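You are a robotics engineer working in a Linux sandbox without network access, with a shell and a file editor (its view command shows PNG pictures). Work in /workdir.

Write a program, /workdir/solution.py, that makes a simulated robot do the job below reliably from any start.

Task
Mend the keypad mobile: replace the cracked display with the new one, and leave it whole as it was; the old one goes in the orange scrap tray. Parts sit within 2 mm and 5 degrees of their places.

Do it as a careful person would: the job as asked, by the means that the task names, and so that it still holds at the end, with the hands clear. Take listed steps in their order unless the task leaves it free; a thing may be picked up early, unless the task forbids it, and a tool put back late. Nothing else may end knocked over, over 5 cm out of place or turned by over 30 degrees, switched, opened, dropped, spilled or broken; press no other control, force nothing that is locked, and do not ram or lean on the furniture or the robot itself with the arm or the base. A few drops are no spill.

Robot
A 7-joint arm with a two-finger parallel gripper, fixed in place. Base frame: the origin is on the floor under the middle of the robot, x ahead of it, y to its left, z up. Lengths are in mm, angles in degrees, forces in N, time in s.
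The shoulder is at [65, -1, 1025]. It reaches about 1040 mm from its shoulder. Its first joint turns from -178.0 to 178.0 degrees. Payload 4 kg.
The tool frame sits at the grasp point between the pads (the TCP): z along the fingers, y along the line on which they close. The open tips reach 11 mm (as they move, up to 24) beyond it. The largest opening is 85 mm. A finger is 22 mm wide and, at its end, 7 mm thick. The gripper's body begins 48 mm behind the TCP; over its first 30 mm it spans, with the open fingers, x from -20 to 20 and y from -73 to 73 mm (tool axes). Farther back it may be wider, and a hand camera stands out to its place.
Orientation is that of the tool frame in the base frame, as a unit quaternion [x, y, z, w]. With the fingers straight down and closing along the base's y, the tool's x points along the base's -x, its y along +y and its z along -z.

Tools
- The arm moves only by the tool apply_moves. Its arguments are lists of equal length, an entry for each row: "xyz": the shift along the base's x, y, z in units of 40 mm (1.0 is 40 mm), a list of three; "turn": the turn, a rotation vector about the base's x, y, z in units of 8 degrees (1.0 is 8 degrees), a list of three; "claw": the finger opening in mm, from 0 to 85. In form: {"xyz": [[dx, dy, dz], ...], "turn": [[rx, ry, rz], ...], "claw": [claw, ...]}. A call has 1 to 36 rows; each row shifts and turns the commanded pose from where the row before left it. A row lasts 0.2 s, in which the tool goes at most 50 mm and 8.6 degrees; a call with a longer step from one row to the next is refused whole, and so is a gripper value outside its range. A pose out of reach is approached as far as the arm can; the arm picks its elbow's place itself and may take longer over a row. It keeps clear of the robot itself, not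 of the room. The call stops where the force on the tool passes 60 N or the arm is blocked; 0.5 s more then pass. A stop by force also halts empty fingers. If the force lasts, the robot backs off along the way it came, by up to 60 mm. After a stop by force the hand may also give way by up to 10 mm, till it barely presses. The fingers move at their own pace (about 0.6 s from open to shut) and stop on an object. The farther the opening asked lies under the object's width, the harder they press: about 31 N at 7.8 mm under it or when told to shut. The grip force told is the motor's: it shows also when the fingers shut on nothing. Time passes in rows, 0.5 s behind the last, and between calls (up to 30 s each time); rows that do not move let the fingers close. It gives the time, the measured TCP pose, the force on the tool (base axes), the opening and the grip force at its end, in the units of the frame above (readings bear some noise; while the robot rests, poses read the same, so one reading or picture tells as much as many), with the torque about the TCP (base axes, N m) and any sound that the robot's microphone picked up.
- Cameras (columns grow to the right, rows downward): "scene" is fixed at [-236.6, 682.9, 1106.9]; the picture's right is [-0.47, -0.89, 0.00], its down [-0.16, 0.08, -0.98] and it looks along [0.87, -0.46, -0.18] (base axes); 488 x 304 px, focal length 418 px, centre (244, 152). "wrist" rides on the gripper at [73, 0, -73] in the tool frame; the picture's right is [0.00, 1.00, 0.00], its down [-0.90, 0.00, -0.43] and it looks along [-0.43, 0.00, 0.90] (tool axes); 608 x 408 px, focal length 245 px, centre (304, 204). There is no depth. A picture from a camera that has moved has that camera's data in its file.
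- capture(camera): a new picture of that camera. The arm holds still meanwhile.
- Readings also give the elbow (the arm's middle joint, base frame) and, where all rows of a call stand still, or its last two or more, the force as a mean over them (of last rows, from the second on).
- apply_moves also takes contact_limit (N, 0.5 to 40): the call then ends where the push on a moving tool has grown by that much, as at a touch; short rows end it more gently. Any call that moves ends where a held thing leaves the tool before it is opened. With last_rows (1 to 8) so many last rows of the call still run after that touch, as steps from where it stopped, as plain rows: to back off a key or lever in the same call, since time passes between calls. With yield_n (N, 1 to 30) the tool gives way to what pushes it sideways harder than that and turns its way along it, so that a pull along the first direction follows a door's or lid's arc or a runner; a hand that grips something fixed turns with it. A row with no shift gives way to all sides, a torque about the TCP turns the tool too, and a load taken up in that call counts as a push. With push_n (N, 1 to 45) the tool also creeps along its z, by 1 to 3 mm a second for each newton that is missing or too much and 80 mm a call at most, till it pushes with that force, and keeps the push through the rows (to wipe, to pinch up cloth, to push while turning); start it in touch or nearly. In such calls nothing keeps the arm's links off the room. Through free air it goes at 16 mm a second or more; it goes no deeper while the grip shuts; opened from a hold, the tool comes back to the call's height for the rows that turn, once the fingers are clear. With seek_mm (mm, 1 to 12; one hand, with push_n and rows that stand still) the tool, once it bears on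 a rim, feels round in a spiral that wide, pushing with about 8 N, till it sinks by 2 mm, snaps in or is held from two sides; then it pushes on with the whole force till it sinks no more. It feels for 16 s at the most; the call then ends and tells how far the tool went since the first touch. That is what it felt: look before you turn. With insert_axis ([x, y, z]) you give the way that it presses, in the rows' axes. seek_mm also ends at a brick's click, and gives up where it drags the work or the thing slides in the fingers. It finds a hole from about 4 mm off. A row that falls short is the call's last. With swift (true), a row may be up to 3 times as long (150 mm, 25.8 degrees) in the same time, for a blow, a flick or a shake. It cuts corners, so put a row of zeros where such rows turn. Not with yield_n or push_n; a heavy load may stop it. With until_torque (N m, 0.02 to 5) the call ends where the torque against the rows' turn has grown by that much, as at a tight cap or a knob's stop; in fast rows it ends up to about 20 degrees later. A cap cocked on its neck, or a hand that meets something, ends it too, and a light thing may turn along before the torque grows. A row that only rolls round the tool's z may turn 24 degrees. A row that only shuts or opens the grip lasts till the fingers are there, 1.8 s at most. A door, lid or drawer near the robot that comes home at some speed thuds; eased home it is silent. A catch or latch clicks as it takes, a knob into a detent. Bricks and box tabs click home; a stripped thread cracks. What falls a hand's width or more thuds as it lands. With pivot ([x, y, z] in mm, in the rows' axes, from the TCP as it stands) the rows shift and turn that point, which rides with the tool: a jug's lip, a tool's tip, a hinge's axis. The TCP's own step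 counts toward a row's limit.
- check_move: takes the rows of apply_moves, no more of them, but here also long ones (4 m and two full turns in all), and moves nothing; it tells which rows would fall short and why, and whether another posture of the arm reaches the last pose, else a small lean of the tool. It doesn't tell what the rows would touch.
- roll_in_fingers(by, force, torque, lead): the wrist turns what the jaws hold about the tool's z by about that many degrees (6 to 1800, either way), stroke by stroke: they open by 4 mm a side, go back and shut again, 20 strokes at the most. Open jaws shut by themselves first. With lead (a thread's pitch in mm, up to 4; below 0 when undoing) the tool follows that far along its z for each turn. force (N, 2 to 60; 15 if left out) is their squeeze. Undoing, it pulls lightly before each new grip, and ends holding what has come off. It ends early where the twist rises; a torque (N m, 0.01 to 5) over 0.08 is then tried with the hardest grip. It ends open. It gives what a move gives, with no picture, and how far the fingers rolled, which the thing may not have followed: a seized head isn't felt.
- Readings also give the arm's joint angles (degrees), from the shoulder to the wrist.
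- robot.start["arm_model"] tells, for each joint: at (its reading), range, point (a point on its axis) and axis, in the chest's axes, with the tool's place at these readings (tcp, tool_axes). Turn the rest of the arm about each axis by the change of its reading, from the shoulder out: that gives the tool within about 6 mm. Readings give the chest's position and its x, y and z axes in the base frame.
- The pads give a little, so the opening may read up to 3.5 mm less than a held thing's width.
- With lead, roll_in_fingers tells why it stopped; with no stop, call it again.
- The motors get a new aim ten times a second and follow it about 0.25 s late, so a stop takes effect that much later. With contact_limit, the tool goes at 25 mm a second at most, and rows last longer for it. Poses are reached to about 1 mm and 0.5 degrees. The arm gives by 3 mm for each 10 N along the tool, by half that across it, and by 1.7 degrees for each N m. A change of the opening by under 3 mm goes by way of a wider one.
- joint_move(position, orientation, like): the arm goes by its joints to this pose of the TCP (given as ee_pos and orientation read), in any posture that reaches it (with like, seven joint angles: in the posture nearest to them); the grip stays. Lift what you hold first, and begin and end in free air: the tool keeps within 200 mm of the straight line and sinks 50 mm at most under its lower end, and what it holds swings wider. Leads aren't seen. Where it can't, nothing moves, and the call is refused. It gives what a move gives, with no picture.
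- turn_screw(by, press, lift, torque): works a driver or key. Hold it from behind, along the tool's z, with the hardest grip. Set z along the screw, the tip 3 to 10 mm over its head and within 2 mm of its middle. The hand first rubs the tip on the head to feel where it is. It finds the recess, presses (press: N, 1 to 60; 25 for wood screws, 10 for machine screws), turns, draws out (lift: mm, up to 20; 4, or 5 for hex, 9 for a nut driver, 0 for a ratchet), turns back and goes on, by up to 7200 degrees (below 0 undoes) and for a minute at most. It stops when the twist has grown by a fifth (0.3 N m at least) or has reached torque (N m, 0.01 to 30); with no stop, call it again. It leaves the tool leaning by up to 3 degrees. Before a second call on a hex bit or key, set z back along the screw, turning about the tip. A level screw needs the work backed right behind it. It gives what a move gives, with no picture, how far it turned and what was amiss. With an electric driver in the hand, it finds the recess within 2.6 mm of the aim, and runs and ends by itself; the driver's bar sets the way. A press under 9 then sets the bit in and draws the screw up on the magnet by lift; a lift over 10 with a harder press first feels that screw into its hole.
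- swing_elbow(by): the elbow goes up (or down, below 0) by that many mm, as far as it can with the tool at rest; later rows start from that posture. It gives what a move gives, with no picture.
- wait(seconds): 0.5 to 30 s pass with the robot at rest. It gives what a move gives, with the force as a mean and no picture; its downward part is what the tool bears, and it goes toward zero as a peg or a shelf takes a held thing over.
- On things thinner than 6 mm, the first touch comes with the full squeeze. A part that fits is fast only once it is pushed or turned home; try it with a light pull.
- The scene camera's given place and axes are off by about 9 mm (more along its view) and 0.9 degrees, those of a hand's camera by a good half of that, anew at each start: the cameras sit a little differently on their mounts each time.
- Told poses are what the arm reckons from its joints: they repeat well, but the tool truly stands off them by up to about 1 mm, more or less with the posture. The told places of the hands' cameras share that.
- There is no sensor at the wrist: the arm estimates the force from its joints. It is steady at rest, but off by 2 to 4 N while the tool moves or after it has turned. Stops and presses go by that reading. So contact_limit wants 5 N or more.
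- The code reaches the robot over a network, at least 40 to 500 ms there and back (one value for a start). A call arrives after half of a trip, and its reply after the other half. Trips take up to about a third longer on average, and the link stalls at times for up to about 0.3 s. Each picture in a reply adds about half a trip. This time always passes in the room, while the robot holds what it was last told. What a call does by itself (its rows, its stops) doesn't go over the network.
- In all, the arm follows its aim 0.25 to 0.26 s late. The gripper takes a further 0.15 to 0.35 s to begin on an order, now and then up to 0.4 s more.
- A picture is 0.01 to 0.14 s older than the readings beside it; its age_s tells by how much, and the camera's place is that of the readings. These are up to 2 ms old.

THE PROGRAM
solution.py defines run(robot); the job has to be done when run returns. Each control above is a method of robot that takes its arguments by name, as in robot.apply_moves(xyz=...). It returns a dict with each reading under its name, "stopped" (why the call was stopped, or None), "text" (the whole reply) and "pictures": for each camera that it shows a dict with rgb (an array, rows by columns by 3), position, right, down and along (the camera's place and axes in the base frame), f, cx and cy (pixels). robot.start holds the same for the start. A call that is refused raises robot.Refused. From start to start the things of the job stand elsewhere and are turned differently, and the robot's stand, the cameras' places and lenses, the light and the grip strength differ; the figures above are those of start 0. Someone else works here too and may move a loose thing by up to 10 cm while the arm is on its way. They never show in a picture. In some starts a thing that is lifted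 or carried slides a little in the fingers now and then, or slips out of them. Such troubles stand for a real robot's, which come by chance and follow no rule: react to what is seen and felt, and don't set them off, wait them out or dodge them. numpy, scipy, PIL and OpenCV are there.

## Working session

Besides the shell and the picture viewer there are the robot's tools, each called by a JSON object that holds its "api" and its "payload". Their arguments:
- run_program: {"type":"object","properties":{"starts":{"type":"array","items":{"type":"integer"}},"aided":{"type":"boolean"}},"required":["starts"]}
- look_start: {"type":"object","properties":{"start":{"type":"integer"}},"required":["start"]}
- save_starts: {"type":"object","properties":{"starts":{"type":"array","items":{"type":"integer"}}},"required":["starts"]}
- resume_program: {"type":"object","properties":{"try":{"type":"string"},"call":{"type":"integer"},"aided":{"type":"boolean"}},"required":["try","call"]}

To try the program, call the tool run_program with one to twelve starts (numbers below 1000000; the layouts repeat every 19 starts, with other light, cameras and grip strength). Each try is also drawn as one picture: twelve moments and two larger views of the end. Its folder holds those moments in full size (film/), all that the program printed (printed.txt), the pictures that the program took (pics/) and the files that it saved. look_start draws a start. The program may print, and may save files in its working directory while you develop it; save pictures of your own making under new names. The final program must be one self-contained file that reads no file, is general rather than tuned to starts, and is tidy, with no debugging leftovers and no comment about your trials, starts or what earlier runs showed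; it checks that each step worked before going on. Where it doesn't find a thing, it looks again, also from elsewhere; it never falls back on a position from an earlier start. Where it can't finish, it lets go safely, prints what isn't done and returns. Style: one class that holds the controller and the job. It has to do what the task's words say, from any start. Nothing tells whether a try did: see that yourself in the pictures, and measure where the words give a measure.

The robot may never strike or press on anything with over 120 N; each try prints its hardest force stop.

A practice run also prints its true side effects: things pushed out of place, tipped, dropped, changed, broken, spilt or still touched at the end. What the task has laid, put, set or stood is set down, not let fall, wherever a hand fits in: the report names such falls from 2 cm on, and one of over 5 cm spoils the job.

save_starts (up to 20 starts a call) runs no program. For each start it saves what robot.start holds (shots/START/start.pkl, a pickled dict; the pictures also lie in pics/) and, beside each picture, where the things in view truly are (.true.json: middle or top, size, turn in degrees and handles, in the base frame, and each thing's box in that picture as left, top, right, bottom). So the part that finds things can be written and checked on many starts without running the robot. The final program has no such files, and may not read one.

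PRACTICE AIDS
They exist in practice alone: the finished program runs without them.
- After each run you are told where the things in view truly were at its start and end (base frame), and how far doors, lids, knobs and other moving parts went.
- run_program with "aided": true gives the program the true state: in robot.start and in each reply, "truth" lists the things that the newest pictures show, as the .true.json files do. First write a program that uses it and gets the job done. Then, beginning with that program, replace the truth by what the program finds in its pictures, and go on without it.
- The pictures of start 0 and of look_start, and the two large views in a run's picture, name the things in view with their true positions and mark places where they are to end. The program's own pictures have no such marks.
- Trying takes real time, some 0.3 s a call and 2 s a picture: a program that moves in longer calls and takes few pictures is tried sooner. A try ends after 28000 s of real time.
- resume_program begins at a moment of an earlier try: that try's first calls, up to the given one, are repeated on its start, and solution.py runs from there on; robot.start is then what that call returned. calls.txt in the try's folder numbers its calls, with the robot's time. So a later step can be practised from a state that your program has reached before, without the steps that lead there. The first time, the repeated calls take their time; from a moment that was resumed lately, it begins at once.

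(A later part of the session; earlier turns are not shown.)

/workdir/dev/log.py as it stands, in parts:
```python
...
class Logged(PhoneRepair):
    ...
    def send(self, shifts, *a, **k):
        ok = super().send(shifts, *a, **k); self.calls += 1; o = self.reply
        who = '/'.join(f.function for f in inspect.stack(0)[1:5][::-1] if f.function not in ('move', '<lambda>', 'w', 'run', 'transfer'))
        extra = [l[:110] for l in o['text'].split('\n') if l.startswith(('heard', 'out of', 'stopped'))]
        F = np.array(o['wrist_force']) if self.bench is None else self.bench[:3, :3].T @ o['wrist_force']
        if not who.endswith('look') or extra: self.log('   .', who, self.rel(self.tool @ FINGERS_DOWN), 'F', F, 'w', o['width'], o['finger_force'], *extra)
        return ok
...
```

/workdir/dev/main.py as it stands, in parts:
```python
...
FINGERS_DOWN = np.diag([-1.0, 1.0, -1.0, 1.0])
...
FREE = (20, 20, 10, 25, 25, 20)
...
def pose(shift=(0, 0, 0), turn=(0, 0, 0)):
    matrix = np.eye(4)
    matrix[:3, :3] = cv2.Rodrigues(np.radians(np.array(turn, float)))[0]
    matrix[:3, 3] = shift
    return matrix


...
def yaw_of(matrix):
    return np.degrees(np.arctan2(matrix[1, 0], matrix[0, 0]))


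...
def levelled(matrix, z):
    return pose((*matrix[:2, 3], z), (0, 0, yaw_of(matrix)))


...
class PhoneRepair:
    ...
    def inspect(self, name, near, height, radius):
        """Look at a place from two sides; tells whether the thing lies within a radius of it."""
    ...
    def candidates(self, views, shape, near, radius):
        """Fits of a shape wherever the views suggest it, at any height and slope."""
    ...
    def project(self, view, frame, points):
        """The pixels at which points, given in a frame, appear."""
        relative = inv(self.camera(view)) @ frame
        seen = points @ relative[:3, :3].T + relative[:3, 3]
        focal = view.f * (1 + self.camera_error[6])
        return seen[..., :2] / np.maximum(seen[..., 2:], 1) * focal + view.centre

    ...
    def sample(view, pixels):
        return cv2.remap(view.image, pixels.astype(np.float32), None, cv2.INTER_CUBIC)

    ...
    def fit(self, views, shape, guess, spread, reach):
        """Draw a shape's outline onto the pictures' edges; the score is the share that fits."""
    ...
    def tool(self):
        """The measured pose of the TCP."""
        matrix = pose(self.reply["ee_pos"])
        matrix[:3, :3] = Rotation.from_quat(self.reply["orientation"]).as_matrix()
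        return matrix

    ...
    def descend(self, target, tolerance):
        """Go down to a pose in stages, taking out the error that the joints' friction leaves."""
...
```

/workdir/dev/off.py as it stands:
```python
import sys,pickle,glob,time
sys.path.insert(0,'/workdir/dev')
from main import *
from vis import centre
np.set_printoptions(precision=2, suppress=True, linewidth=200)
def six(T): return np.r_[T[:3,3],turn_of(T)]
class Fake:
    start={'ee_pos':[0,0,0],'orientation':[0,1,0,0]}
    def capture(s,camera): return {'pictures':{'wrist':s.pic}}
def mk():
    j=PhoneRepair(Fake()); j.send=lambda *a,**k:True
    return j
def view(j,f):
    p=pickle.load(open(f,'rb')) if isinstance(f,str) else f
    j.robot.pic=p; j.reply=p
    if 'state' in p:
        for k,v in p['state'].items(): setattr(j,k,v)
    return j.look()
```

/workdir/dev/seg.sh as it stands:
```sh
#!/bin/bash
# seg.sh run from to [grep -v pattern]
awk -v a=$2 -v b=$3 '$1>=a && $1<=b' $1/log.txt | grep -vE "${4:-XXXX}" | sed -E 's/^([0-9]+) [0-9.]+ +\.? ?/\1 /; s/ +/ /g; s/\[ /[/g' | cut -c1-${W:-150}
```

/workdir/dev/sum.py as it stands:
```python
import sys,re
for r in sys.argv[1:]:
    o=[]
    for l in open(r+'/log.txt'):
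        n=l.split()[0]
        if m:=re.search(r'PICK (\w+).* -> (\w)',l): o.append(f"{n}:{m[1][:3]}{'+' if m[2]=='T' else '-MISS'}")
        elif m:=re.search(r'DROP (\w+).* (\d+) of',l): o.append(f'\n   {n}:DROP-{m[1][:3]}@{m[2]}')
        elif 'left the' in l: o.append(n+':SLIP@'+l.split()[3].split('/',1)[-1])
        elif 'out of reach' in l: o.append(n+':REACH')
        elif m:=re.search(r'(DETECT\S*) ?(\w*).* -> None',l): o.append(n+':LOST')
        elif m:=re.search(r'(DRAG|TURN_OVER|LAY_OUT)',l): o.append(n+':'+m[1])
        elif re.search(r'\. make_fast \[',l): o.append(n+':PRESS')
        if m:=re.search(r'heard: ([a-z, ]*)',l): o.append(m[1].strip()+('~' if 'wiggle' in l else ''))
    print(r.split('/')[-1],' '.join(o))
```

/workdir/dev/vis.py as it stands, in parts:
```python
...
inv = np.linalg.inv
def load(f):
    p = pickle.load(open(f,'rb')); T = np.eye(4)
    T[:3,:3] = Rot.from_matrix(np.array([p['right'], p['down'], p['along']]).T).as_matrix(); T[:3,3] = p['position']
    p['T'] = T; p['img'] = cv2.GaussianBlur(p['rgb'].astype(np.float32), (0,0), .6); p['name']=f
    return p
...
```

{"api": "run_program", "payload": {"starts": [0,1,3,5,6,7], "aided": true}}

```text
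start 0: the program ran to its end; ended at 767 s after 625 calls; force stops 0; side effects: none; picture: runs/017_start0/film.png
truly, at the start (base frame, mm): new display middle [605.0, 236.0, 815.0], turned -57.0 degrees; keypad phone middle [506.0, 392.0, 821.0], turned -45.0 degrees; black keypad middle [486.0, 412.0, 827.0], turned -45.0 degrees; red front cover middle [506.0, 392.0, 827.0], turned -45.0 degrees; cracked display middle [524.0, 374.0, 826.0], turned -45.0 degrees
truly, at the end (base frame, mm): new display middle [561.0, 309.0, 806.0], turned -51.0 degrees; keypad phone middle [506.0, 392.0, 821.0], turned -45.0 degrees; black keypad middle [486.0, 412.0, 827.0], turned -45.0 degrees; steel screen frame middle [407.0, 471.0, 801.0], turned -45.0 degrees; red front cover middle [326.0, 552.0, 803.0], turned -45.0 degrees; cracked display middle [713.0, 177.0, 806.0], turned -43.0 degrees; scrap top [714.0, 177.0, 804.0], turned -45.0 degrees; keypad phone leaflet middle [618.0, 505.0, 933.0], turned -45.0 degrees; display rest middle [606.0, 237.0, 806.0], turned -57.0 degrees; orange scrap tray middle [714.0, 177.0, 811.0], turned -45.0 degrees; screen warmer middle [785.0, 629.0, 839.0], turned 135.0 degrees
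truly, parts that move: glass cleaner trigger turns from 0 (shut) to 20 (open) degrees: -0 at the start, -0 to -0 on the way, -0 at the end
Stopped: the new display could not be brought to its place. Not done: fit the new display, snap the frame on, snap the cover on.

start 1: the program ran to its end; ended at 1003 s after 773 calls; force stops 0; side effects: none; picture: runs/017_start1/film.png
truly, at the start (base frame, mm): new display middle [539.0, 265.0, 815.0], turned -62.0 degrees; keypad phone middle [435.0, 392.0, 821.0], turned -45.0 degrees; black keypad middle [416.0, 412.0, 827.0], turned -45.0 degrees; red front cover middle [435.0, 392.0, 827.0], turned -45.0 degrees; cracked display middle [453.0, 374.0, 826.0], turned -45.0 degrees; scrap top [643.0, 177.0, 804.0], turned -45.0 degrees; orange scrap tray middle [643.0, 177.0, 811.0], turned -45.0 degrees; display rest middle [539.0, 265.0, 806.0], turned -62.0 degrees
truly, at the end (base frame, mm): new display middle [495.0, 316.0, 806.0], turned -71.0 degrees; keypad phone middle [495.0, 341.0, 821.0], turned -44.0 degrees; black keypad middle [476.0, 358.0, 834.0], turned -44.0 degrees; steel screen frame middle [337.0, 470.0, 801.0], turned -45.0 degrees; red front cover middle [255.0, 552.0, 803.0], turned -45.0 degrees; cracked display middle [645.0, 180.0, 806.0], turned -45.0 degrees; scrap top [646.0, 179.0, 804.0], turned -45.0 degrees; display rest middle [540.0, 264.0, 806.0], turned -63.0 degrees; keypad phone leaflet middle [553.0, 510.0, 933.0], turned -43.0 degrees; orange scrap tray middle [646.0, 179.0, 811.0], turned -45.0 degrees; screen warmer middle [714.0, 629.0, 839.0], turned 135.0 degrees; glass cleaner trigger middle [907.0, 263.0, 1025.0], turned to -0.0 degrees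 (shut 0.0, open 20.0); glass cleaner middle [940.0, 247.0, 935.0], turned -25.0 degrees
truly, parts that move: glass cleaner trigger turns from 0 (shut) to 20 (open) degrees: -0 at the start, -0 to -0 on the way, -0 at the end
Stopped: the new display could not be brought to its place. Not done: fit the new display, snap the frame on, snap the cover on.

start 3: the program ran to its end; ended at 972 s after 810 calls; force stops 0; side effects: none; picture: runs/017_start3/film.png
truly, at the start (base frame, mm): new display middle [511.0, 380.0, 815.0], turned -21.0 degrees; keypad phone middle [400.0, 499.0, 821.0], turned -45.0 degrees; black keypad middle [380.0, 518.0, 827.0], turned -45.0 degrees; red front cover middle [400.0, 499.0, 827.0], turned -45.0 degrees; cracked display middle [418.0, 480.0, 826.0], turned -45.0 degrees; scrap top [608.0, 283.0, 804.0], turned -45.0 degrees; orange scrap tray middle [608.0, 283.0, 811.0], turned -45.0 degrees; display rest middle [511.0, 380.0, 806.0], turned -21.0 degrees
truly, at the end (base frame, mm): new display middle [418.0, 480.0, 826.0], turned -44.0 degrees; keypad phone middle [400.0, 499.0, 821.0], turned -45.0 degrees; black keypad middle [380.0, 518.0, 827.0], turned -45.0 degrees; steel screen frame middle [372.0, 543.0, 824.0], turned -51.0 degrees; red front cover middle [219.0, 658.0, 803.0], turned -45.0 degrees; cracked display middle [609.0, 286.0, 806.0], turned -41.0 degrees; scrap top [609.0, 283.0, 804.0], turned -45.0 degrees; keypad phone leaflet middle [518.0, 615.0, 933.0], turned -43.0 degrees; display rest middle [511.0, 380.0, 806.0], turned -20.0 degrees; orange scrap tray middle [609.0, 283.0, 811.0], turned -45.0 degrees; warmer plug middle [757.0, 445.0, 844.0], turned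 135.0 degrees; screen warmer middle [679.0, 735.0, 839.0], turned 135.0 degrees; warmer cord middle [789.0, 547.0, 817.0]
truly, parts that move: glass cleaner trigger turns from 0 (shut) to 20 (open) degrees: -0 at the start, -0 to -0 on the way, -0 at the end
Stopped: the frame could not be brought to its place. Not done: snap the frame on, snap the cover on.

start 5: the program ran to its end; ended at 236 s after 153 calls; force stops 0; side effects: none; picture: runs/017_start5/film.png
truly, at the start (base frame, mm): new display middle [571.0, 270.0, 815.0], turned -48.0 degrees; keypad phone middle [435.0, 392.0, 821.0], turned -45.0 degrees; black keypad middle [416.0, 412.0, 827.0], turned -45.0 degrees; red front cover middle [435.0, 392.0, 827.0], turned -45.0 degrees; cracked display middle [453.0, 374.0, 826.0], turned -45.0 degrees; scrap top [643.0, 177.0, 804.0], turned -45.0 degrees; display rest middle [571.0, 270.0, 806.0], turned -48.0 degrees; orange scrap tray middle [643.0, 177.0, 811.0], turned -45.0 degrees
truly, at the end (base frame, mm): new display middle [571.0, 270.0, 815.0], turned -48.0 degrees; keypad phone middle [435.0, 392.0, 821.0], turned -45.0 degrees; black keypad middle [416.0, 412.0, 827.0], turned -45.0 degrees; steel screen frame middle [391.0, 377.0, 812.0], turned -52.0 degrees; red front cover middle [255.0, 551.0, 803.0], turned -45.0 degrees; cracked display middle [453.0, 374.0, 826.0], turned -44.0 degrees; scrap top [643.0, 177.0, 804.0], turned -45.0 degrees; keypad phone leaflet middle [547.0, 505.0, 933.0], turned -45.0 degrees; display rest middle [571.0, 270.0, 806.0], turned -48.0 degrees; orange scrap tray middle [643.0, 177.0, 811.0], turned -45.0 degrees; screen warmer middle [714.0, 629.0, 839.0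], turned 135.0 degrees
truly, parts that move: glass cleaner trigger turns from 0 (shut) to 20 (open) degrees: -0 at the start, -0 to -0 on the way, -0 at the end
Stopped: the frame cannot be made out. Not done: take the frame off, scrap the cracked display, fit the new display, snap the frame on, snap the cover on.

start 6: the program ran to its end; ended at 961 s after 793 calls; force stops 0; side effects: none; picture: runs/017_start6/film.png
truly, at the start (base frame, mm): new display middle [510.0, 180.0, 815.0], turned -41.0 degrees; keypad phone middle [435.0, 322.0, 821.0], turned -45.0 degrees; black keypad middle [416.0, 341.0, 827.0], turned -45.0 degrees; red front cover middle [435.0, 322.0, 827.0], turned -45.0 degrees; cracked display middle [453.0, 303.0, 826.0], turned -45.0 degrees; scrap top [643.0, 106.0, 804.0], turned -45.0 degrees; display rest middle [510.0, 180.0, 806.0], turned -41.0 degrees; orange scrap tray middle [643.0, 106.0, 811.0], turned -45.0 degrees
truly, at the end (base frame, mm): new display middle [453.0, 303.0, 826.0], turned -47.0 degrees; keypad phone middle [435.0, 322.0, 821.0], turned -45.0 degrees; black keypad middle [416.0, 341.0, 827.0], turned -45.0 degrees; steel screen frame middle [377.0, 367.0, 814.0], turned -39.0 degrees; red front cover middle [256.0, 481.0, 803.0], turned -45.0 degrees; cracked display middle [642.0, 107.0, 806.0], turned -45.0 degrees; scrap top [642.0, 106.0, 804.0], turned -45.0 degrees; keypad phone leaflet middle [555.0, 417.0, 933.0], turned -45.0 degrees; display rest middle [510.0, 180.0, 806.0], turned -41.0 degrees; orange scrap tray middle [642.0, 106.0, 811.0], turned -45.0 degrees; warmer plug middle [792.0, 269.0, 844.0], turned 135.0 degrees; screen warmer middle [714.0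, 559.0, 839.0], turned 135.0 degrees; warmer cord middle [824.0, 370.0, 817.0]
Stopped: the frame could not be brought to its place. Not done: snap the frame on, snap the cover on.

start 7: the program ran to its end; ended at 1129 s after 794 calls; force stops 0; side effects: none; picture: runs/017_start7/film.png
truly, at the start (base frame, mm): new display middle [557.0, 363.0, 815.0], turned -38.0 degrees; keypad phone middle [470.0, 499.0, 821.0], turned -45.0 degrees; black keypad middle [451.0, 518.0, 827.0], turned -45.0 degrees; red front cover middle [470.0, 499.0, 827.0], turned -45.0 degrees; cracked display middle [489.0, 480.0, 826.0], turned -45.0 degrees; scrap top [679.0, 283.0, 804.0], turned -45.0 degrees; display rest middle [557.0, 363.0, 806.0], turned -38.0 degrees; orange scrap tray middle [679.0, 283.0, 811.0], turned -45.0 degrees
truly, at the end (base frame, mm): new display middle [489.0, 480.0, 826.0], turned -44.0 degrees; keypad phone middle [470.0, 499.0, 821.0], turned -45.0 degrees; black keypad middle [451.0, 518.0, 827.0], turned -45.0 degrees; steel screen frame middle [411.0, 546.0, 814.0], turned -40.0 degrees; red front cover middle [290.0, 658.0, 803.0], turned -45.0 degrees; cracked display middle [679.0, 286.0, 806.0], turned -45.0 degrees; scrap top [680.0, 284.0, 804.0], turned -45.0 degrees; keypad phone leaflet middle [582.0, 611.0, 933.0], turned -45.0 degrees; display rest middle [557.0, 360.0, 806.0], turned -40.0 degrees; orange scrap tray middle [680.0, 284.0, 811.0], turned -45.0 degrees; warmer plug middle [827.0, 445.0, 844.0], turned 135.0 degrees
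truly, parts that move: glass cleaner trigger turns from 0 (shut) to 20 (open) degrees: -0 at the start, -0 to -0 on the way, -0 at the end
Stopped: the frame could not be brought to its place. Not done: snap the frame on, snap the cover on.
```

```bash
cd /workdir && python3 dev/sum.py runs/017*
```

```text
017_start0 pop 65:cov+ 
   65:DROP-cov@142 88:cov+ pop 121:fra+ 
   121:DROP-fra@19 149:fra+ 179:cra+ 
   179:DROP-cra@116 193:LOST 199:LOST 219:SLIP@rise/send 220:cra-MISS 236:cra+ 246:SLIP@touch/send 270:new+ 
   272:DROP-new@84 294:new-MISS 294:LAY_OUT 294:TURN_OVER 309:new-MISS 309:LAY_OUT 309:TURN_OVER 324:new-MISS 324:LAY_OUT 324:TURN_OVER 339:new-MISS 339:LAY_OUT 339:TURN_OVER 354:new-MISS 354:LAY_OUT 354:TURN_OVER 369:new-MISS 369:LAY_OUT 369:TURN_OVER 384:new-MISS 384:LAY_OUT 384:TURN_OVER 399:new-MISS 399:LAY_OUT 399:TURN_OVER 414:new-MISS 414:LAY_OUT 414:TURN_OVER 429:new-MISS 429:LAY_OUT 429:TURN_OVER 444:new-MISS 444:LAY_OUT 444:TURN_OVER 459:new-MISS 459:LAY_OUT 459:TURN_OVER 474:new-MISS 474:LAY_OUT 474:TURN_OVER 489:new-MISS 489:LAY_OUT 489:TURN_OVER 504:new-MISS 504:LAY_OUT 504:TURN_OVER 519:new-MISS 519:LAY_OUT 519:TURN_OVER 520:SLIP@rise/send 534:new-MISS 534:LAY_OUT 534:TURN_OVER 549:new-MISS 549:LAY_OUT 549:TURN_OVER 564:new-MISS 564:LAY_OUT 564:TURN_OVER 579:new-MISS 579:LAY_OUT 579:TURN_OVER 594:new-MISS 594:LAY_OUT 594:TURN_OVER 609:new-MISS 609:LAY_OUT 609:TURN_OVER 624:new-MISS 624:LAY_OUT 624:TURN_OVER
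017_start1 pop 68:cov+ 
   68:DROP-cov@42 91:cov+ pop 123:fra+ 
   123:DROP-fra@37 158:fra+ 187:cra+ 
   187:DROP-cra@154 201:LOST 227:cra+ 234:LAY_OUT 251:cra+ 286:new+ 
   288:DROP-new@111 311:new-MISS 311:LAY_OUT 311:TURN_OVER 327:new-MISS 327:LAY_OUT 327:TURN_OVER 343:new-MISS 343:LAY_OUT 343:TURN_OVER 350:LOST 362:LOST 383:new-MISS 383:LAY_OUT 383:TURN_OVER pop 412:new-MISS 412:LAY_OUT 412:TURN_OVER 425:LOST 437:LOST 458:new-MISS 458:LAY_OUT 458:TURN_OVER 474:new-MISS 474:LAY_OUT 474:TURN_OVER 481:LOST 507:new-MISS 507:LAY_OUT 507:TURN_OVER 524:DRAG 531:LOST 549:new-MISS 549:LAY_OUT 549:TURN_OVER 562:new-MISS 562:LAY_OUT 562:TURN_OVER 573:DRAG 580:LOST 600:new-MISS 600:LAY_OUT 600:TURN_OVER 615:new-MISS 615:LAY_OUT 615:TURN_OVER 626:DRAG 633:LOST 639:LOST 657:new-MISS 657:LAY_OUT 657:TURN_OVER 670:new-MISS 670:LAY_OUT 670:TURN_OVER 681:DRAG 688:LOST 708:new-MISS 708:LAY_OUT 708:TURN_OVER 723:new-MISS 723:LAY_OUT 723:TURN_OVER 734:DRAG 741:LOST 759:new-MISS 759:LAY_OUT 759:TURN_OVER 772:new-MISS 772:LAY_OUT 772:TURN_OVER
017_start3 pop 66:cov+ 
   66:DROP-cov@189 89:cov+ pop 122:fra+ 
   122:DROP-fra@61 151:fra+ 181:cra+ 
   181:DROP-cra@95 194:LOST 200:LOST 224:cra-MISS 224:LAY_OUT 243:SLIP@travel/send 243:cra-MISS 243:LAY_OUT 261:cra+ 268:LAY_OUT 285:cra+ 320:new+ 
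   322:DROP-new@96 330:LOST 352:new+ 389:fra+ 
   391:DROP-fra@91 415:fra-MISS 415:LAY_OUT 434:fra-MISS 434:LAY_OUT 451:fra-MISS 451:LAY_OUT 470:fra-MISS 470:LAY_OUT 492:fra-MISS 492:LAY_OUT 509:fra-MISS 509:LAY_OUT 528:fra-MISS 528:LAY_OUT 546:fra-MISS 546:LAY_OUT 563:fra-MISS 563:LAY_OUT 580:fra-MISS 580:LAY_OUT 599:fra-MISS 599:LAY_OUT 616:fra-MISS 616:LAY_OUT 634:fra-MISS 634:LAY_OUT 653:fra-MISS 653:LAY_OUT 670:fra-MISS 670:LAY_OUT 687:fra-MISS 687:LAY_OUT 704:fra-MISS 704:LAY_OUT 723:fra-MISS 723:LAY_OUT 740:fra-MISS 740:LAY_OUT 757:fra-MISS 757:LAY_OUT 774:fra-MISS 774:LAY_OUT 792:fra-MISS 792:LAY_OUT 809:fra-MISS 809:LAY_OUT
017_start5 pop 64:cov+ 
   64:DROP-cov@153 87:cov+ pop 120:fra+ 
   120:DROP-fra@49
017_start6 pop 68:cov+ 
   68:DROP-cov@189 95:cov+ pop 128:fra+ 
   128:DROP-fra@73 154:fra+ 183:cra+ 
   183:DROP-cra@101 196:LOST 222:cra+ 229:LAY_OUT 245:cra+ 283:new+ 
   285:DROP-new@85 301:new-MISS 301:LAY_OUT 301:TURN_OVER 302:SLIP@rise/send 308:LOST 330:new+ 373:fra+ 
   375:DROP-fra@56 398:fra-MISS 421:fra-MISS 421:LAY_OUT 439:fra-MISS 439:LAY_OUT 456:fra-MISS 456:LAY_OUT 473:fra-MISS 473:LAY_OUT 492:fra-MISS 492:LAY_OUT 512:fra-MISS 512:LAY_OUT 529:fra-MISS 529:LAY_OUT 546:fra-MISS 546:LAY_OUT 563:fra-MISS 563:LAY_OUT 580:fra-MISS 580:LAY_OUT 598:fra-MISS 598:LAY_OUT 616:fra-MISS 616:LAY_OUT 636:fra-MISS 636:LAY_OUT 653:fra-MISS 653:LAY_OUT 670:fra-MISS 670:LAY_OUT 690:fra-MISS 690:LAY_OUT 707:fra-MISS 707:LAY_OUT 724:fra-MISS 724:LAY_OUT 741:fra-MISS 741:LAY_OUT 758:fra-MISS 758:LAY_OUT 775:fra-MISS 775:LAY_OUT 792:fra-MISS 792:LAY_OUT
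017_start7 pop 65:cov+ 
   65:DROP-cov@122 92:cov+ pop 125:fra+ 
   125:DROP-fra@62 134:LOST 155:fra+ 184:cra+ 
   184:DROP-cra@104 197:LOST 222:cra+ 229:LAY_OUT 245:cra+ 286:new+ 
   288:DROP-new@93 302:LOST 325:new+ 366:fra+ 
   368:DROP-fra@72 404:fra-MISS 404:LAY_OUT 422:fra-MISS 422:LAY_OUT 439:fra-MISS 439:LAY_OUT 456:fra-MISS 456:LAY_OUT 473:fra-MISS 473:LAY_OUT 490:fra-MISS 490:LAY_OUT 508:fra-MISS 508:LAY_OUT 526:fra-MISS 526:LAY_OUT 544:fra-MISS 544:LAY_OUT 562:fra-MISS 562:LAY_OUT 579:fra-MISS 579:LAY_OUT 596:fra-MISS 596:LAY_OUT 614:fra-MISS 614:LAY_OUT 631:fra-MISS 631:LAY_OUT 652:fra-MISS 652:LAY_OUT 669:fra-MISS 669:LAY_OUT 687:fra-MISS 687:LAY_OUT 704:fra-MISS 704:LAY_OUT 722:fra-MISS 722:LAY_OUT 739:fra-MISS 739:LAY_OUT 756:fra-MISS 756:LAY_OUT 776:fra-MISS 776:LAY_OUT 793:fra-MISS 793:LAY_OUT
```

```bash
cd /workdir && X="travel/send \[|rise/send \[|descend/send .*[0-9]$|IS_|FREE_SPOT|LAY_OUT|TURN_OVER"; f(){ W=165 dev/seg.sh runs/017_start$1 $2 $3 "$X" | sed -E 's/\/send//; s/\(array//; s/ score.*//; s/the force on the tool.*/force/'; echo; }; f 0 272 300; f 1 288 316; grep -E "TRUE (phone|keypad)" runs/017_start1/log.txt | cut -c1-100; f 1 384 413
```

```text
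272 TRUE new [181.9 -39.4 40.0] yaw -12.0 tilt 1 [837.0, 841.0]
272 CHECK_HOLD -> True in hand [0.2 -0.4 -19.1 0.0 -0.0 -0.0]
272 DROP new display 84 of 161
276 inspect/look/look [111.0 -12.1 60.0 -0.1 0.5 -5.7] F [0.3 -0.6 -0.1] w 69.9 0.1
277 TRUE new [98.5 -19.6 7.0] yaw -6.0 tilt 10 [800.0, 812.0]
279 inspect/look/look [48.1 -5.5 59.6 0.1 0.1 -5.6] F [-0.6 0.3 0.2] w 69.9 0.1
280 DETECT new display -> ([25.9, -0.3, 22.8, 0.6, -3.6, 0.1]), "display's back", 0.78)
282 inspect/look/look [88.8 -0.5 59.7 0.0 0.3 0.1] F [-0.2 0.1 -1.1] w 69.9 0.1
285 inspect/look/look [26.0 -0.2 60.3 0.0 0.3 0.1] F [0.6 0.2 -0.8] w 69.9 0.0
286 DETECT new display -> ([26.1, -0.1, 22.6, 4.8, 0.5, -179.8]), "display's back", 0.82)
288 free_spot/look/look [-195.2 -39.9 169.6 0.0 0.3 0.1] F [-1.5 0.5 0.1] w 84.7 0.0
294 pick [25.4 -0.3 46.6 0.4 -2.7 0.2] F [0.3 -1.7 12.5] w 42.2 1.9
294 PICK new display -> False
297 inspect/look/look [89.5 0.5 59.7 0.0 0.3 -0.0] F [-0.1 -0.6 0.8] w 70.3 0.1
300 inspect/look/look [26.0 -0.0 60.2 0.0 0.3 -0.0] F [0.2 -1.2 -0.3] w 70.3 0.2

288 TRUE new [163.4 -17.9 39.1] yaw -17.0 tilt 0 [837.0, 841.0]
288 CHECK_HOLD -> True in hand [1.0 -0.3 -19.6 0.0 0.0 0.1]
288 DROP new display 111 of 139
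292 inspect/look/look [76.5 -3.0 59.8 0.0 0.3 -3.7] F [-0.6 0.9 0.6] w 70.4 0.0
293 TRUE new [94.9 -10.1 7.1] yaw -27.0 tilt 10 [800.0, 813.0]
295 inspect/look/look [13.7 1.6 59.7 0.0 0.3 -3.7] F [1.0 0.4 0.1] w 70.4 0.0
296 DETECT new display -> ([26.1, -0.0, 23.1, 1.0, -2.7, 0.3]), "display's back", 0.79)
298 inspect/look/look [88.9 -0.2 59.9 0.0 0.0 0.5] F [0.0 -0.1 1.2] w 70.4 0.0
301 inspect/look/look [25.7 -0.7 59.5 0.0 0.3 0.6] F [0.1 -0.1 0.6] w 70.4 0.0
302 DETECT new display -> ([25.7, -0.1, 23.2, 6.7, 1.0, -179.6]), "display's back", 0.76)
304 free_spot/look/look [-195.6 -40.2 169.3 0.1 0.0 -0.0] F [-0.8 1.5 -0.2] w 85.2 0.0
311 pick [24.4 0.1 46.3 0.6 -3.7 0.4] F [0.7 -4.4 14.7] w 41.6 4.3
311 PICK new display -> False
314 inspect/look/look [88.4 -0.7 60.0 0.1 0.1 0.2] F [1.1 -0.4 -0.2] w 70.8 0.1

40 46.4       TRUE phone [ 0.8  0.5 21.1] yaw 0.0 tilt 0 [816.0, 825.0]
40 46.4       TRUE keypad [-26.8   1.2  27.1] yaw 0.0 tilt 0 [824.0, 831.0]
416 489.2       TRUE phone [12.1  0.5 23.1] yaw 0.0 tilt 2 [816.0, 830.0]
416 489.2       TRUE keypad [-14.8   0.5  28.1] yaw 0.0 tilt 2 [824.0, 833.0]
462 552.7       TRUE phone [12.8  1.2 23.1] yaw 0.0 tilt 2 [816.0, 830.0]
462 552.7       TRUE keypad [-14.0   1.2  28.1] yaw 0.0 tilt 2 [824.0, 833.0]
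478 572.2       TRUE phone [53.8  1.2 24.1] yaw 0.0 tilt 4 [816.0, 833.0]
478 572.2       TRUE keypad [27.0  1.2 29.1] yaw 0.0 tilt 4 [824.0, 834.0]
511 620.4       TRUE phone [75.1  2.6 22.1] yaw 3.0 tilt 13 [805.0, 839.0]
511 620.4       TRUE keypad [51.0  1.2 35.1] yaw 3.0 tilt 13 [826.0, 843.0]
528 647.4       TRUE phone [75.1  2.6 22.1] yaw 2.0 tilt 13 [805.0, 839.0]
528 647.4       TRUE keypad [50.3  1.9 35.1] yaw 2.0 tilt 13 [826.0, 843.0]
553 688.5       TRUE phone [75.8  3.3 22.1] yaw 2.0 tilt 13 [805.0, 839.0]
553 688.5       TRUE keypad [51.0  1.2 34.1] yaw 2.0 tilt 13 [826.0, 843.0]
566 708.1       TRUE keypad [51.0  2.6 34.1] yaw 2.0 tilt 13 [826.0, 843.0]
577 724.8       TRUE phone [76.5  4.0 22.1] yaw 2.0 tilt 13 [805.0, 839.0]
577 724.8       TRUE keypad [51.7  3.3 34.1] yaw 2.0 tilt 13 [826.0, 843.0]
630 797.6       TRUE phone [77.2  4.7 22.1] yaw 2.0 tilt 13 [805.0, 838.0]
661 843.4       TRUE phone [77.2  4.7 22.1] yaw 2.0 tilt 12 [805.0, 838.0]
661 843.4       TRUE keypad [52.4  4.0 34.1] yaw 2.0 tilt 12 [826.0, 842.0]
712 915.2       TRUE phone [77.9  5.4 22.1] yaw 2.0 tilt 12 [805.0, 838.0]
727 934.0       TRUE phone [77.9  5.4 21.1] yaw 2.0 tilt 12 [805.0, 838.0]
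727 934.0       TRUE keypad [53.1  4.7 34.1] yaw 2.0 tilt 12 [826.0, 842.0]
738 950.2       TRUE phone [78.6  6.1 21.1] yaw 1.0 tilt 12 [805.0, 838.0]
738 950.2       TRUE keypad [53.8  5.4 34.1] yaw 1.0 tilt 12 [826.0, 842.0]
386 inspect/look/look [88.2 -0.5 59.7 0.3 -0.0 0.2] F [1.3 -0.1 1.4] w 70.4 0.0
389 inspect/look/look [25.0 -0.9 59.4 0.3 -0.0 0.2] F [0.7 1.0 -1.4] w 70.4 0.0
390 DETECT new display -> ([26.2, -0.1, 22.5, 4.8, -0.3, -179.9]), "display's back", 0.79)
392 free_spot/look/look [-196.5 -40.7 169.4 0.3 -0.0 0.2] F [-1.5 0.9 -0.1] w 85.2 0.1
405 pick/descend [19.8 2.4 56.0 0.3 -3.1 -0.2] F [-0.6 -1.4 3.0] w 46.8 29.0 heard: pop
410 pick [25.6 -0.3 43.3 0.0 -3.1 0.1] F [3.3 -1.4 7.2] w 46.8 29.7
411 pick/grip [25.6 -0.3 43.3 0.0 -3.1 0.1] F [3.3 -1.3 7.3] w 46.8 29.0
412 pick/grip [25.6 -0.3 43.4 -0.1 -3.1 0.1] F [1.3 -1.3 2.5] w 46.8 29.2
412 PICK new display -> False
```

```bash
cd /workdir && sed -i "s/not in ('move', '<lambda>', 'w', 'run', 'transfer'))/not in ('move', '<lambda>', 'w', 'run', 'transfer', 'send'))/; s/inspect.stack(0)\[1:5\]/inspect.stack(0)[1:6]/" dev/log.py; cat > dev/f.sh <<'E'
#!/bin/bash
X=${X:-"(travel|rise|look)(/send)? \[.*[0-9]$|descend(/send)? .*[0-9]$|IS_|FREE_SPOT|LAY_OUT|TURN_OVER"}
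W=190 /workdir/dev/seg.sh /workdir/runs/$1 $2 $3 "$X" | sed -E 's/\/send//; s/\(array//; s/ score.*//; s/the force on the tool.*/force/; s/approached as far as the arm can//; s/(^[0-9]+ ).*\/([a-z_]+\/[a-z_]+ \[)/\1\2/'; echo
E
chmod +x dev/f.sh; X=XX dev/f.sh 017_start1 393 405; dev/f.sh 017_start3 391 435; dev/f.sh 017_start5 120 153; dev/f.sh 017_start6 375 440;  dev/f.sh 017_start7 368 423
```

```text
393 FREE_SPOT new display -> [-145.0 -67.0 0.0 0.0 0.0 0.0]
394 pick/travel [23.8 -1.2 59.1 -0.1 -2.7 0.4] F [-0.7 1.4 -1.8] w 41.6 0.1
395 pick/descend [24.4 -0.4 47.0 -0.0 -2.9 0.4] F [0.3 -0.8 2.8] w 41.6 0.0
396 pick/descend [24.6 -0.2 46.9 -0.0 -2.9 -0.2] F [0.1 0.0 5.1] w 41.6 0.0
397 pick/descend [24.6 -0.0 46.6 0.1 -2.8 -0.1] F [-1.1 -2.7 8.7] w 41.6 0.5
398 pick/descend [26.2 -1.2 40.5 -0.1 -3.0 0.1] F [-2.0 -2.8 9.4] w 55.2 5.9
399 pick/descend [25.9 -0.2 42.2 -0.0 -3.0 0.1] F [1.3 -0.8 -0.4] w 47.2 29.5
400 pick/descend [25.8 -0.1 42.2 -0.0 -3.0 0.1] F [1.7 -1.7 -2.7] w 47.2 29.0
401 pick/descend [25.8 -0.1 42.2 0.0 -3.1 0.2] F [2.1 -2.0 -3.2] w 47.2 28.8
402 pick/descend [25.8 -0.1 42.2 0.0 -3.1 0.1] F [3.6 -0.2 -7.4] w 47.2 28.7
403 pick/descend [25.8 -0.1 42.2 0.0 -3.1 0.1] F [4.0 0.3 -9.2] w 47.2 28.6
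404 pick/descend [25.8 -0.1 42.2 -0.1 -3.1 0.1] F [5.6 0.1 -11.9] w 46.8 29.6
405 pick/descend [19.8 2.4 56.0 0.3 -3.1 -0.2] F [-0.6 -1.4 3.0] w 46.8 29.0 heard: pop

391 TRUE frame [-132.4 14.8 37.8] yaw -1.0 tilt 0 [837.0, 840.0]
391 CHECK_HOLD -> True in hand [1.2 -0.2 -20.4 -0.0 0.0 0.0]
391 DROP frame 91 of 159
396 TRUE frame [-49.7 11.1 24.8] yaw -2.0 tilt 31 [808.0, 842.0]
399 DETECT frame -> ([31.1, -0.5, 24.4, 3.5, 0.2, 178.9]), 'frame', 0.65)
405 DETECT frame -> ([31.1, -0.4, 25.5, -0.8, 2.0, 178.8]), 'frame', 0.65)
405 MAKE_FAST frame -> False
413 pick [30.9 0.2 46.3 -0.8 -0.5 -1.3] F [3.1 0.8 4.7] w 44.0 0.0
414 pick/grip [31.0 0.5 48.0 -0.9 -0.8 -1.3] F [2.8 -1.1 5.5] w 34.0 6.5
415 pick/grip [30.9 0.4 48.2 -1.1 -0.9 -1.3] F [1.8 1.2 -1.1] w 44.8 0.1
415 PICK frame -> False
422 DETECT frame -> ([30.6, -0.4, 25.4, 0.3, 0.8, 179.0]), 'frame', 0.67)
422 MAKE_FAST frame -> False
432 pick [30.9 0.5 45.9 -0.3 0.1 -1.3] F [-0.1 1.1 2.6] w 44.4 0.4
433 pick/grip [30.7 0.3 48.2 -0.2 0.2 -1.1] F [-0.3 -0.8 6.5] w 34.0 5.3
434 pick/grip [30.6 0.2 48.3 -0.3 0.1 -1.3] F [0.1 1.3 -0.9] w 43.6 0.0
434 PICK frame -> False

120 PICK frame -> True
120 DROP frame 49 of 152
125 TRUE frame [-21.5 -42.6 11.6] yaw -7.0 tilt 35 [800.0, 823.0]
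125 TRUE cracked [24.5 -0.9 25.6] yaw 1.0 tilt 0 [824.0, 827.0]
128 DETECT frame -> ([-33.1, -10.4, 27.8, -2.2, -1.6, -0.6]), 'frame', 0.53)
134 DETECT frame -> ([-2.4, -0.7, 15.8, 0.0, 0.0, 90.1]), 'frame', 0.62)
140 DETECT frame -> ([-17.2, 0.4, 2.8, -0.0, -0.0, 90.0]), "frame's back", 0.65)
146 DETECT frame -> ([-38.1, -1.8, 16.7, 4.5, 4.0, 90.1]), 'frame', 0.63)
152 DETECT frame -> ([-24.9, 10.0, -1.7, -1.3, 3.2, 0.2]), "frame's back", 0.68)

375 TRUE frame [-125.5 -13.9 39.0] yaw -1.0 tilt 1 [838.0, 841.0]
375 CHECK_HOLD -> True in hand [0.6 -0.0 -20.0 0.0 -0.0 -0.1]
375 DROP frame 56 of 151
380 TRUE frame [-73.9 -10.2 14.0] yaw 3.0 tilt 32 [800.0, 829.0]
383 DETECT frame -> ([-21.0, 10.0, 0.0, -4.8, -15.3, -178.7]), "frame's back", 0.71)
389 DETECT frame -> ([-13.5, -0.0, 24.6, 5.1, 2.8, -89.5]), 'frame', 0.66)
395 DETECT frame -> ([-14.1, -0.3, 24.7, 8.2, 4.0, -89.3]), 'frame', 0.56)
395 MAKE_FAST frame -> False
398 pick [-17.9 -1.4 52.3 7.6 4.6 -89.3] F [-0.9 -4.7 15.4] w 47.2 3.9
398 PICK frame -> False
405 DETECT frame -> ([29.1, -1.3, 27.8, 0.0, -0.0, 179.1]), 'frame', 0.66)
411 DETECT frame -> ([29.3, -1.3, 27.8, -0.0, 0.0, 179.2]), 'frame', 0.52)
411 MAKE_FAST frame -> False
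419 pick [28.7 -1.5 45.9 -0.1 -0.1 -0.5] F [-0.4 0.1 2.5] w 44.5 0.1
420 pick/grip [28.4 -0.2 48.3 0.2 -0.2 -0.4] F [-0.6 -0.3 3.5] w 34.1 5.1
421 pick/grip [29.3 -1.7 46.1 0.2 -0.2 -0.4] F [2.2 0.8 0.0] w 43.6 0.0
421 PICK frame -> False
428 TRUE frame [-73.9 -10.2 14.0] yaw 3.0 tilt 33 [800.0, 828.0]
428 DETECT frame -> ([29.5, -1.5, 27.8, 0.0, 0.0, 179.3]), 'frame', 0.53)
428 MAKE_FAST frame -> False
437 pick [29.3 -1.4 46.1 -0.2 -0.1 -0.6] F [0.8 0.8 0.7] w 43.9 0.6
438 pick/grip [29.6 -0.3 48.4 0.1 -0.1 -0.6] F [-0.6 2.0 1.8] w 34.1 6.0
439 pick/grip [29.1 -1.6 46.0 0.1 -0.1 -0.6] F [1.3 1.6 -1.4] w 44.9 0.8
439 PICK frame -> False

368 TRUE frame [-126.2 -14.6 38.6] yaw 0.0 tilt 0 [836.0, 839.0]
368 CHECK_HOLD -> True in hand [0.6 -0.1 -20.4 0.0 -0.0 0.1]
368 DROP frame 72 of 151
376 TRUE frame [-73.9 -7.5 14.6] yaw 4.0 tilt 33 [800.0, 828.0]
376 DETECT frame -> ([-21.2, 11.0, 3.4, -5.6, 17.9, 177.9]), "frame's back", 0.68)
382 DETECT frame -> ([-3.6, 0.9, 15.8, -0.0, 0.0, -89.8]), 'frame', 0.66)
388 DETECT frame -> ([29.4, 1.6, 27.8, -0.0, -0.0, -179.8]), 'frame', 0.64)
394 DETECT frame -> ([29.4, 1.6, 27.8, 0.0, -0.0, -179.7]), 'frame', 0.61)
394 MAKE_FAST frame -> False
402 pick [29.7 1.9 46.2 0.0 -0.4 0.6] F [0.5 -0.1 0.1] w 43.7 0.1
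403 pick/grip [29.5 0.4 48.2 -0.3 -0.4 0.5] F [0.5 -3.5 3.2] w 34.1 5.2
404 pick/grip [29.5 0.3 48.3 -0.3 -0.2 0.5] F [0.5 -0.1 0.8] w 43.7 0.0
404 PICK frame -> False
411 DETECT frame -> ([29.1, 1.6, 27.8, -0.0, 0.0, -179.6]), 'frame', 0.6)
411 MAKE_FAST frame -> False
420 pick [28.5 1.6 46.2 -0.1 -0.4 0.4] F [0.0 -0.3 2.1] w 44.5 0.1
421 pick/grip [28.9 0.7 48.0 -0.3 -0.2 0.4] F [1.0 -5.1 5.7] w 34.1 3.8
422 pick/grip [28.8 0.6 48.1 -0.4 -0.3 0.2] F [0.1 -1.5 2.0] w 43.7 0.0
422 PICK frame -> False
```

```bash
cd /workdir/dev; cat > t13.py <<'E'
# cache frame candidates, true and false
from off import *
j=mk(); out=[]
sel={'a':[('017_start3',(396,402)),('017_start5',(125,131,137,143,149)),('017_start7',(130,136,142,373))],'b':[('017_start6',(133,380,386,392,402,408)),('017_start7',(379,385,391)),('017_start1',(128,134)),('017_start3',(127,))]}[sys.argv[1]]
for r,ns in sel:
    fs=sorted(glob.glob('../runs/'+r+'/p_*inspect.pkl'))
    for a,b in zip(fs[::2],fs[1::2]):
        if not any(abs(int(a[-15:-12])-n)<=1 for n in ns): continue
        pa=pickle.load(open(a,'rb')); p=pickle.load(open(b,'rb')); vs=[view(j,pa),view(j,p)]
        t=[t for t in pa['truth']+p['truth'] if t['name']=='steel screen frame']
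        near=levelled(j.tool@FINGERS_DOWN,810)
        for f in j.candidates(vs,'frame',near,125 if j.tool[2,3]>900 else 60):
            good=bool(t) and norm(f.pose[:3,3]-t[0]['centre'])<4.5 and abs((yaw_of(f.pose)-t[0]['yaw']+180)%360-180)<15
            out.append((a,b,good,f))
pickle.dump(out,open('/tmp/cand_'+sys.argv[1]+'.pkl','wb'))
E
(python3 t13.py a & python3 t13.py b; wait)
cat > t14.py <<'E'
from off import *
j=mk()
C=sum([pickle.load(open('/tmp/cand_%s.pkl'%k,'rb')) for k in 'ab'],[])
for r in sorted(glob.glob('../runs/01[346]*')):
    fs=sorted(glob.glob(r+'/p_*inspect.pkl'))
    for a,b in zip(fs[::2],fs[1::2]):
        p=pickle.load(open(b,'rb'))
        near=[t for t in p['truth'] if norm(np.array(t['centre'][:2])-p['ee_pos'][:2])<30 and t['name'] in('red front cover','steel screen frame')]
        if len(near)!=1 or near[0]['name'][0]!='s' or p['ee_pos'][2]>900: continue
        vs=[view(j,a),view(j,p)]; t=near[0]
        if j.held: continue
        C.append((a,b,2,j.fit(vs,'frame',pose((*t['centre'][:2],t['centre'][2]+1.2),(0,0,t['yaw'])),FREE,4)))
x=np.linspace(-21,21,22); y=np.linspace(-16,16,17)
P=np.array([(a,s*17.15,0) for s in(-1,1) for a in x]+[(a,b,0) for a in(-22,-19,22.15) for b in y])[None]
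T=[]
for a,b,good,f in C:
    vs=[view(j,a),view(j,b)]; o=[]
    for v in vs:
        c=j.sample(v,j.project(v,f.pose,P))[0]; m=c.min(1)
        o+=[np.percentile(m,15)/(np.percentile(c.max(1),80)+1),np.percentile(m,15)]
    if good==2: T.append(o)
    elif f.score>0.5 and (good or max(o[::2])>0.25): print(b[12:-12],good,'%.2f'%f.score,six(inv(j.bench)@f.pose).round(),np.round(o,2))
T=np.array(T); print(len(T)); print(T[np.argsort(np.maximum(T[:,0],T[:,2]))[:4]],'\n',T[np.argsort(np.minimum(T[:,0],T[:,2]))[:6]])
E
python3 t14.py | sed -E 's/ +/ /g; s/\[ /[/g'
```

```text
Traceback (most recent call last):
  File "/workdir/dev/t14.py", line 8, in <module>
    near=[t for t in p['truth'] if norm(np.array(t['centre'][:2])-p['ee_pos'][:2])<30 and t['name'] in('red front cover','steel screen frame')]
                                                 ~^^^^^^^^^^
KeyError: 'centre'
```

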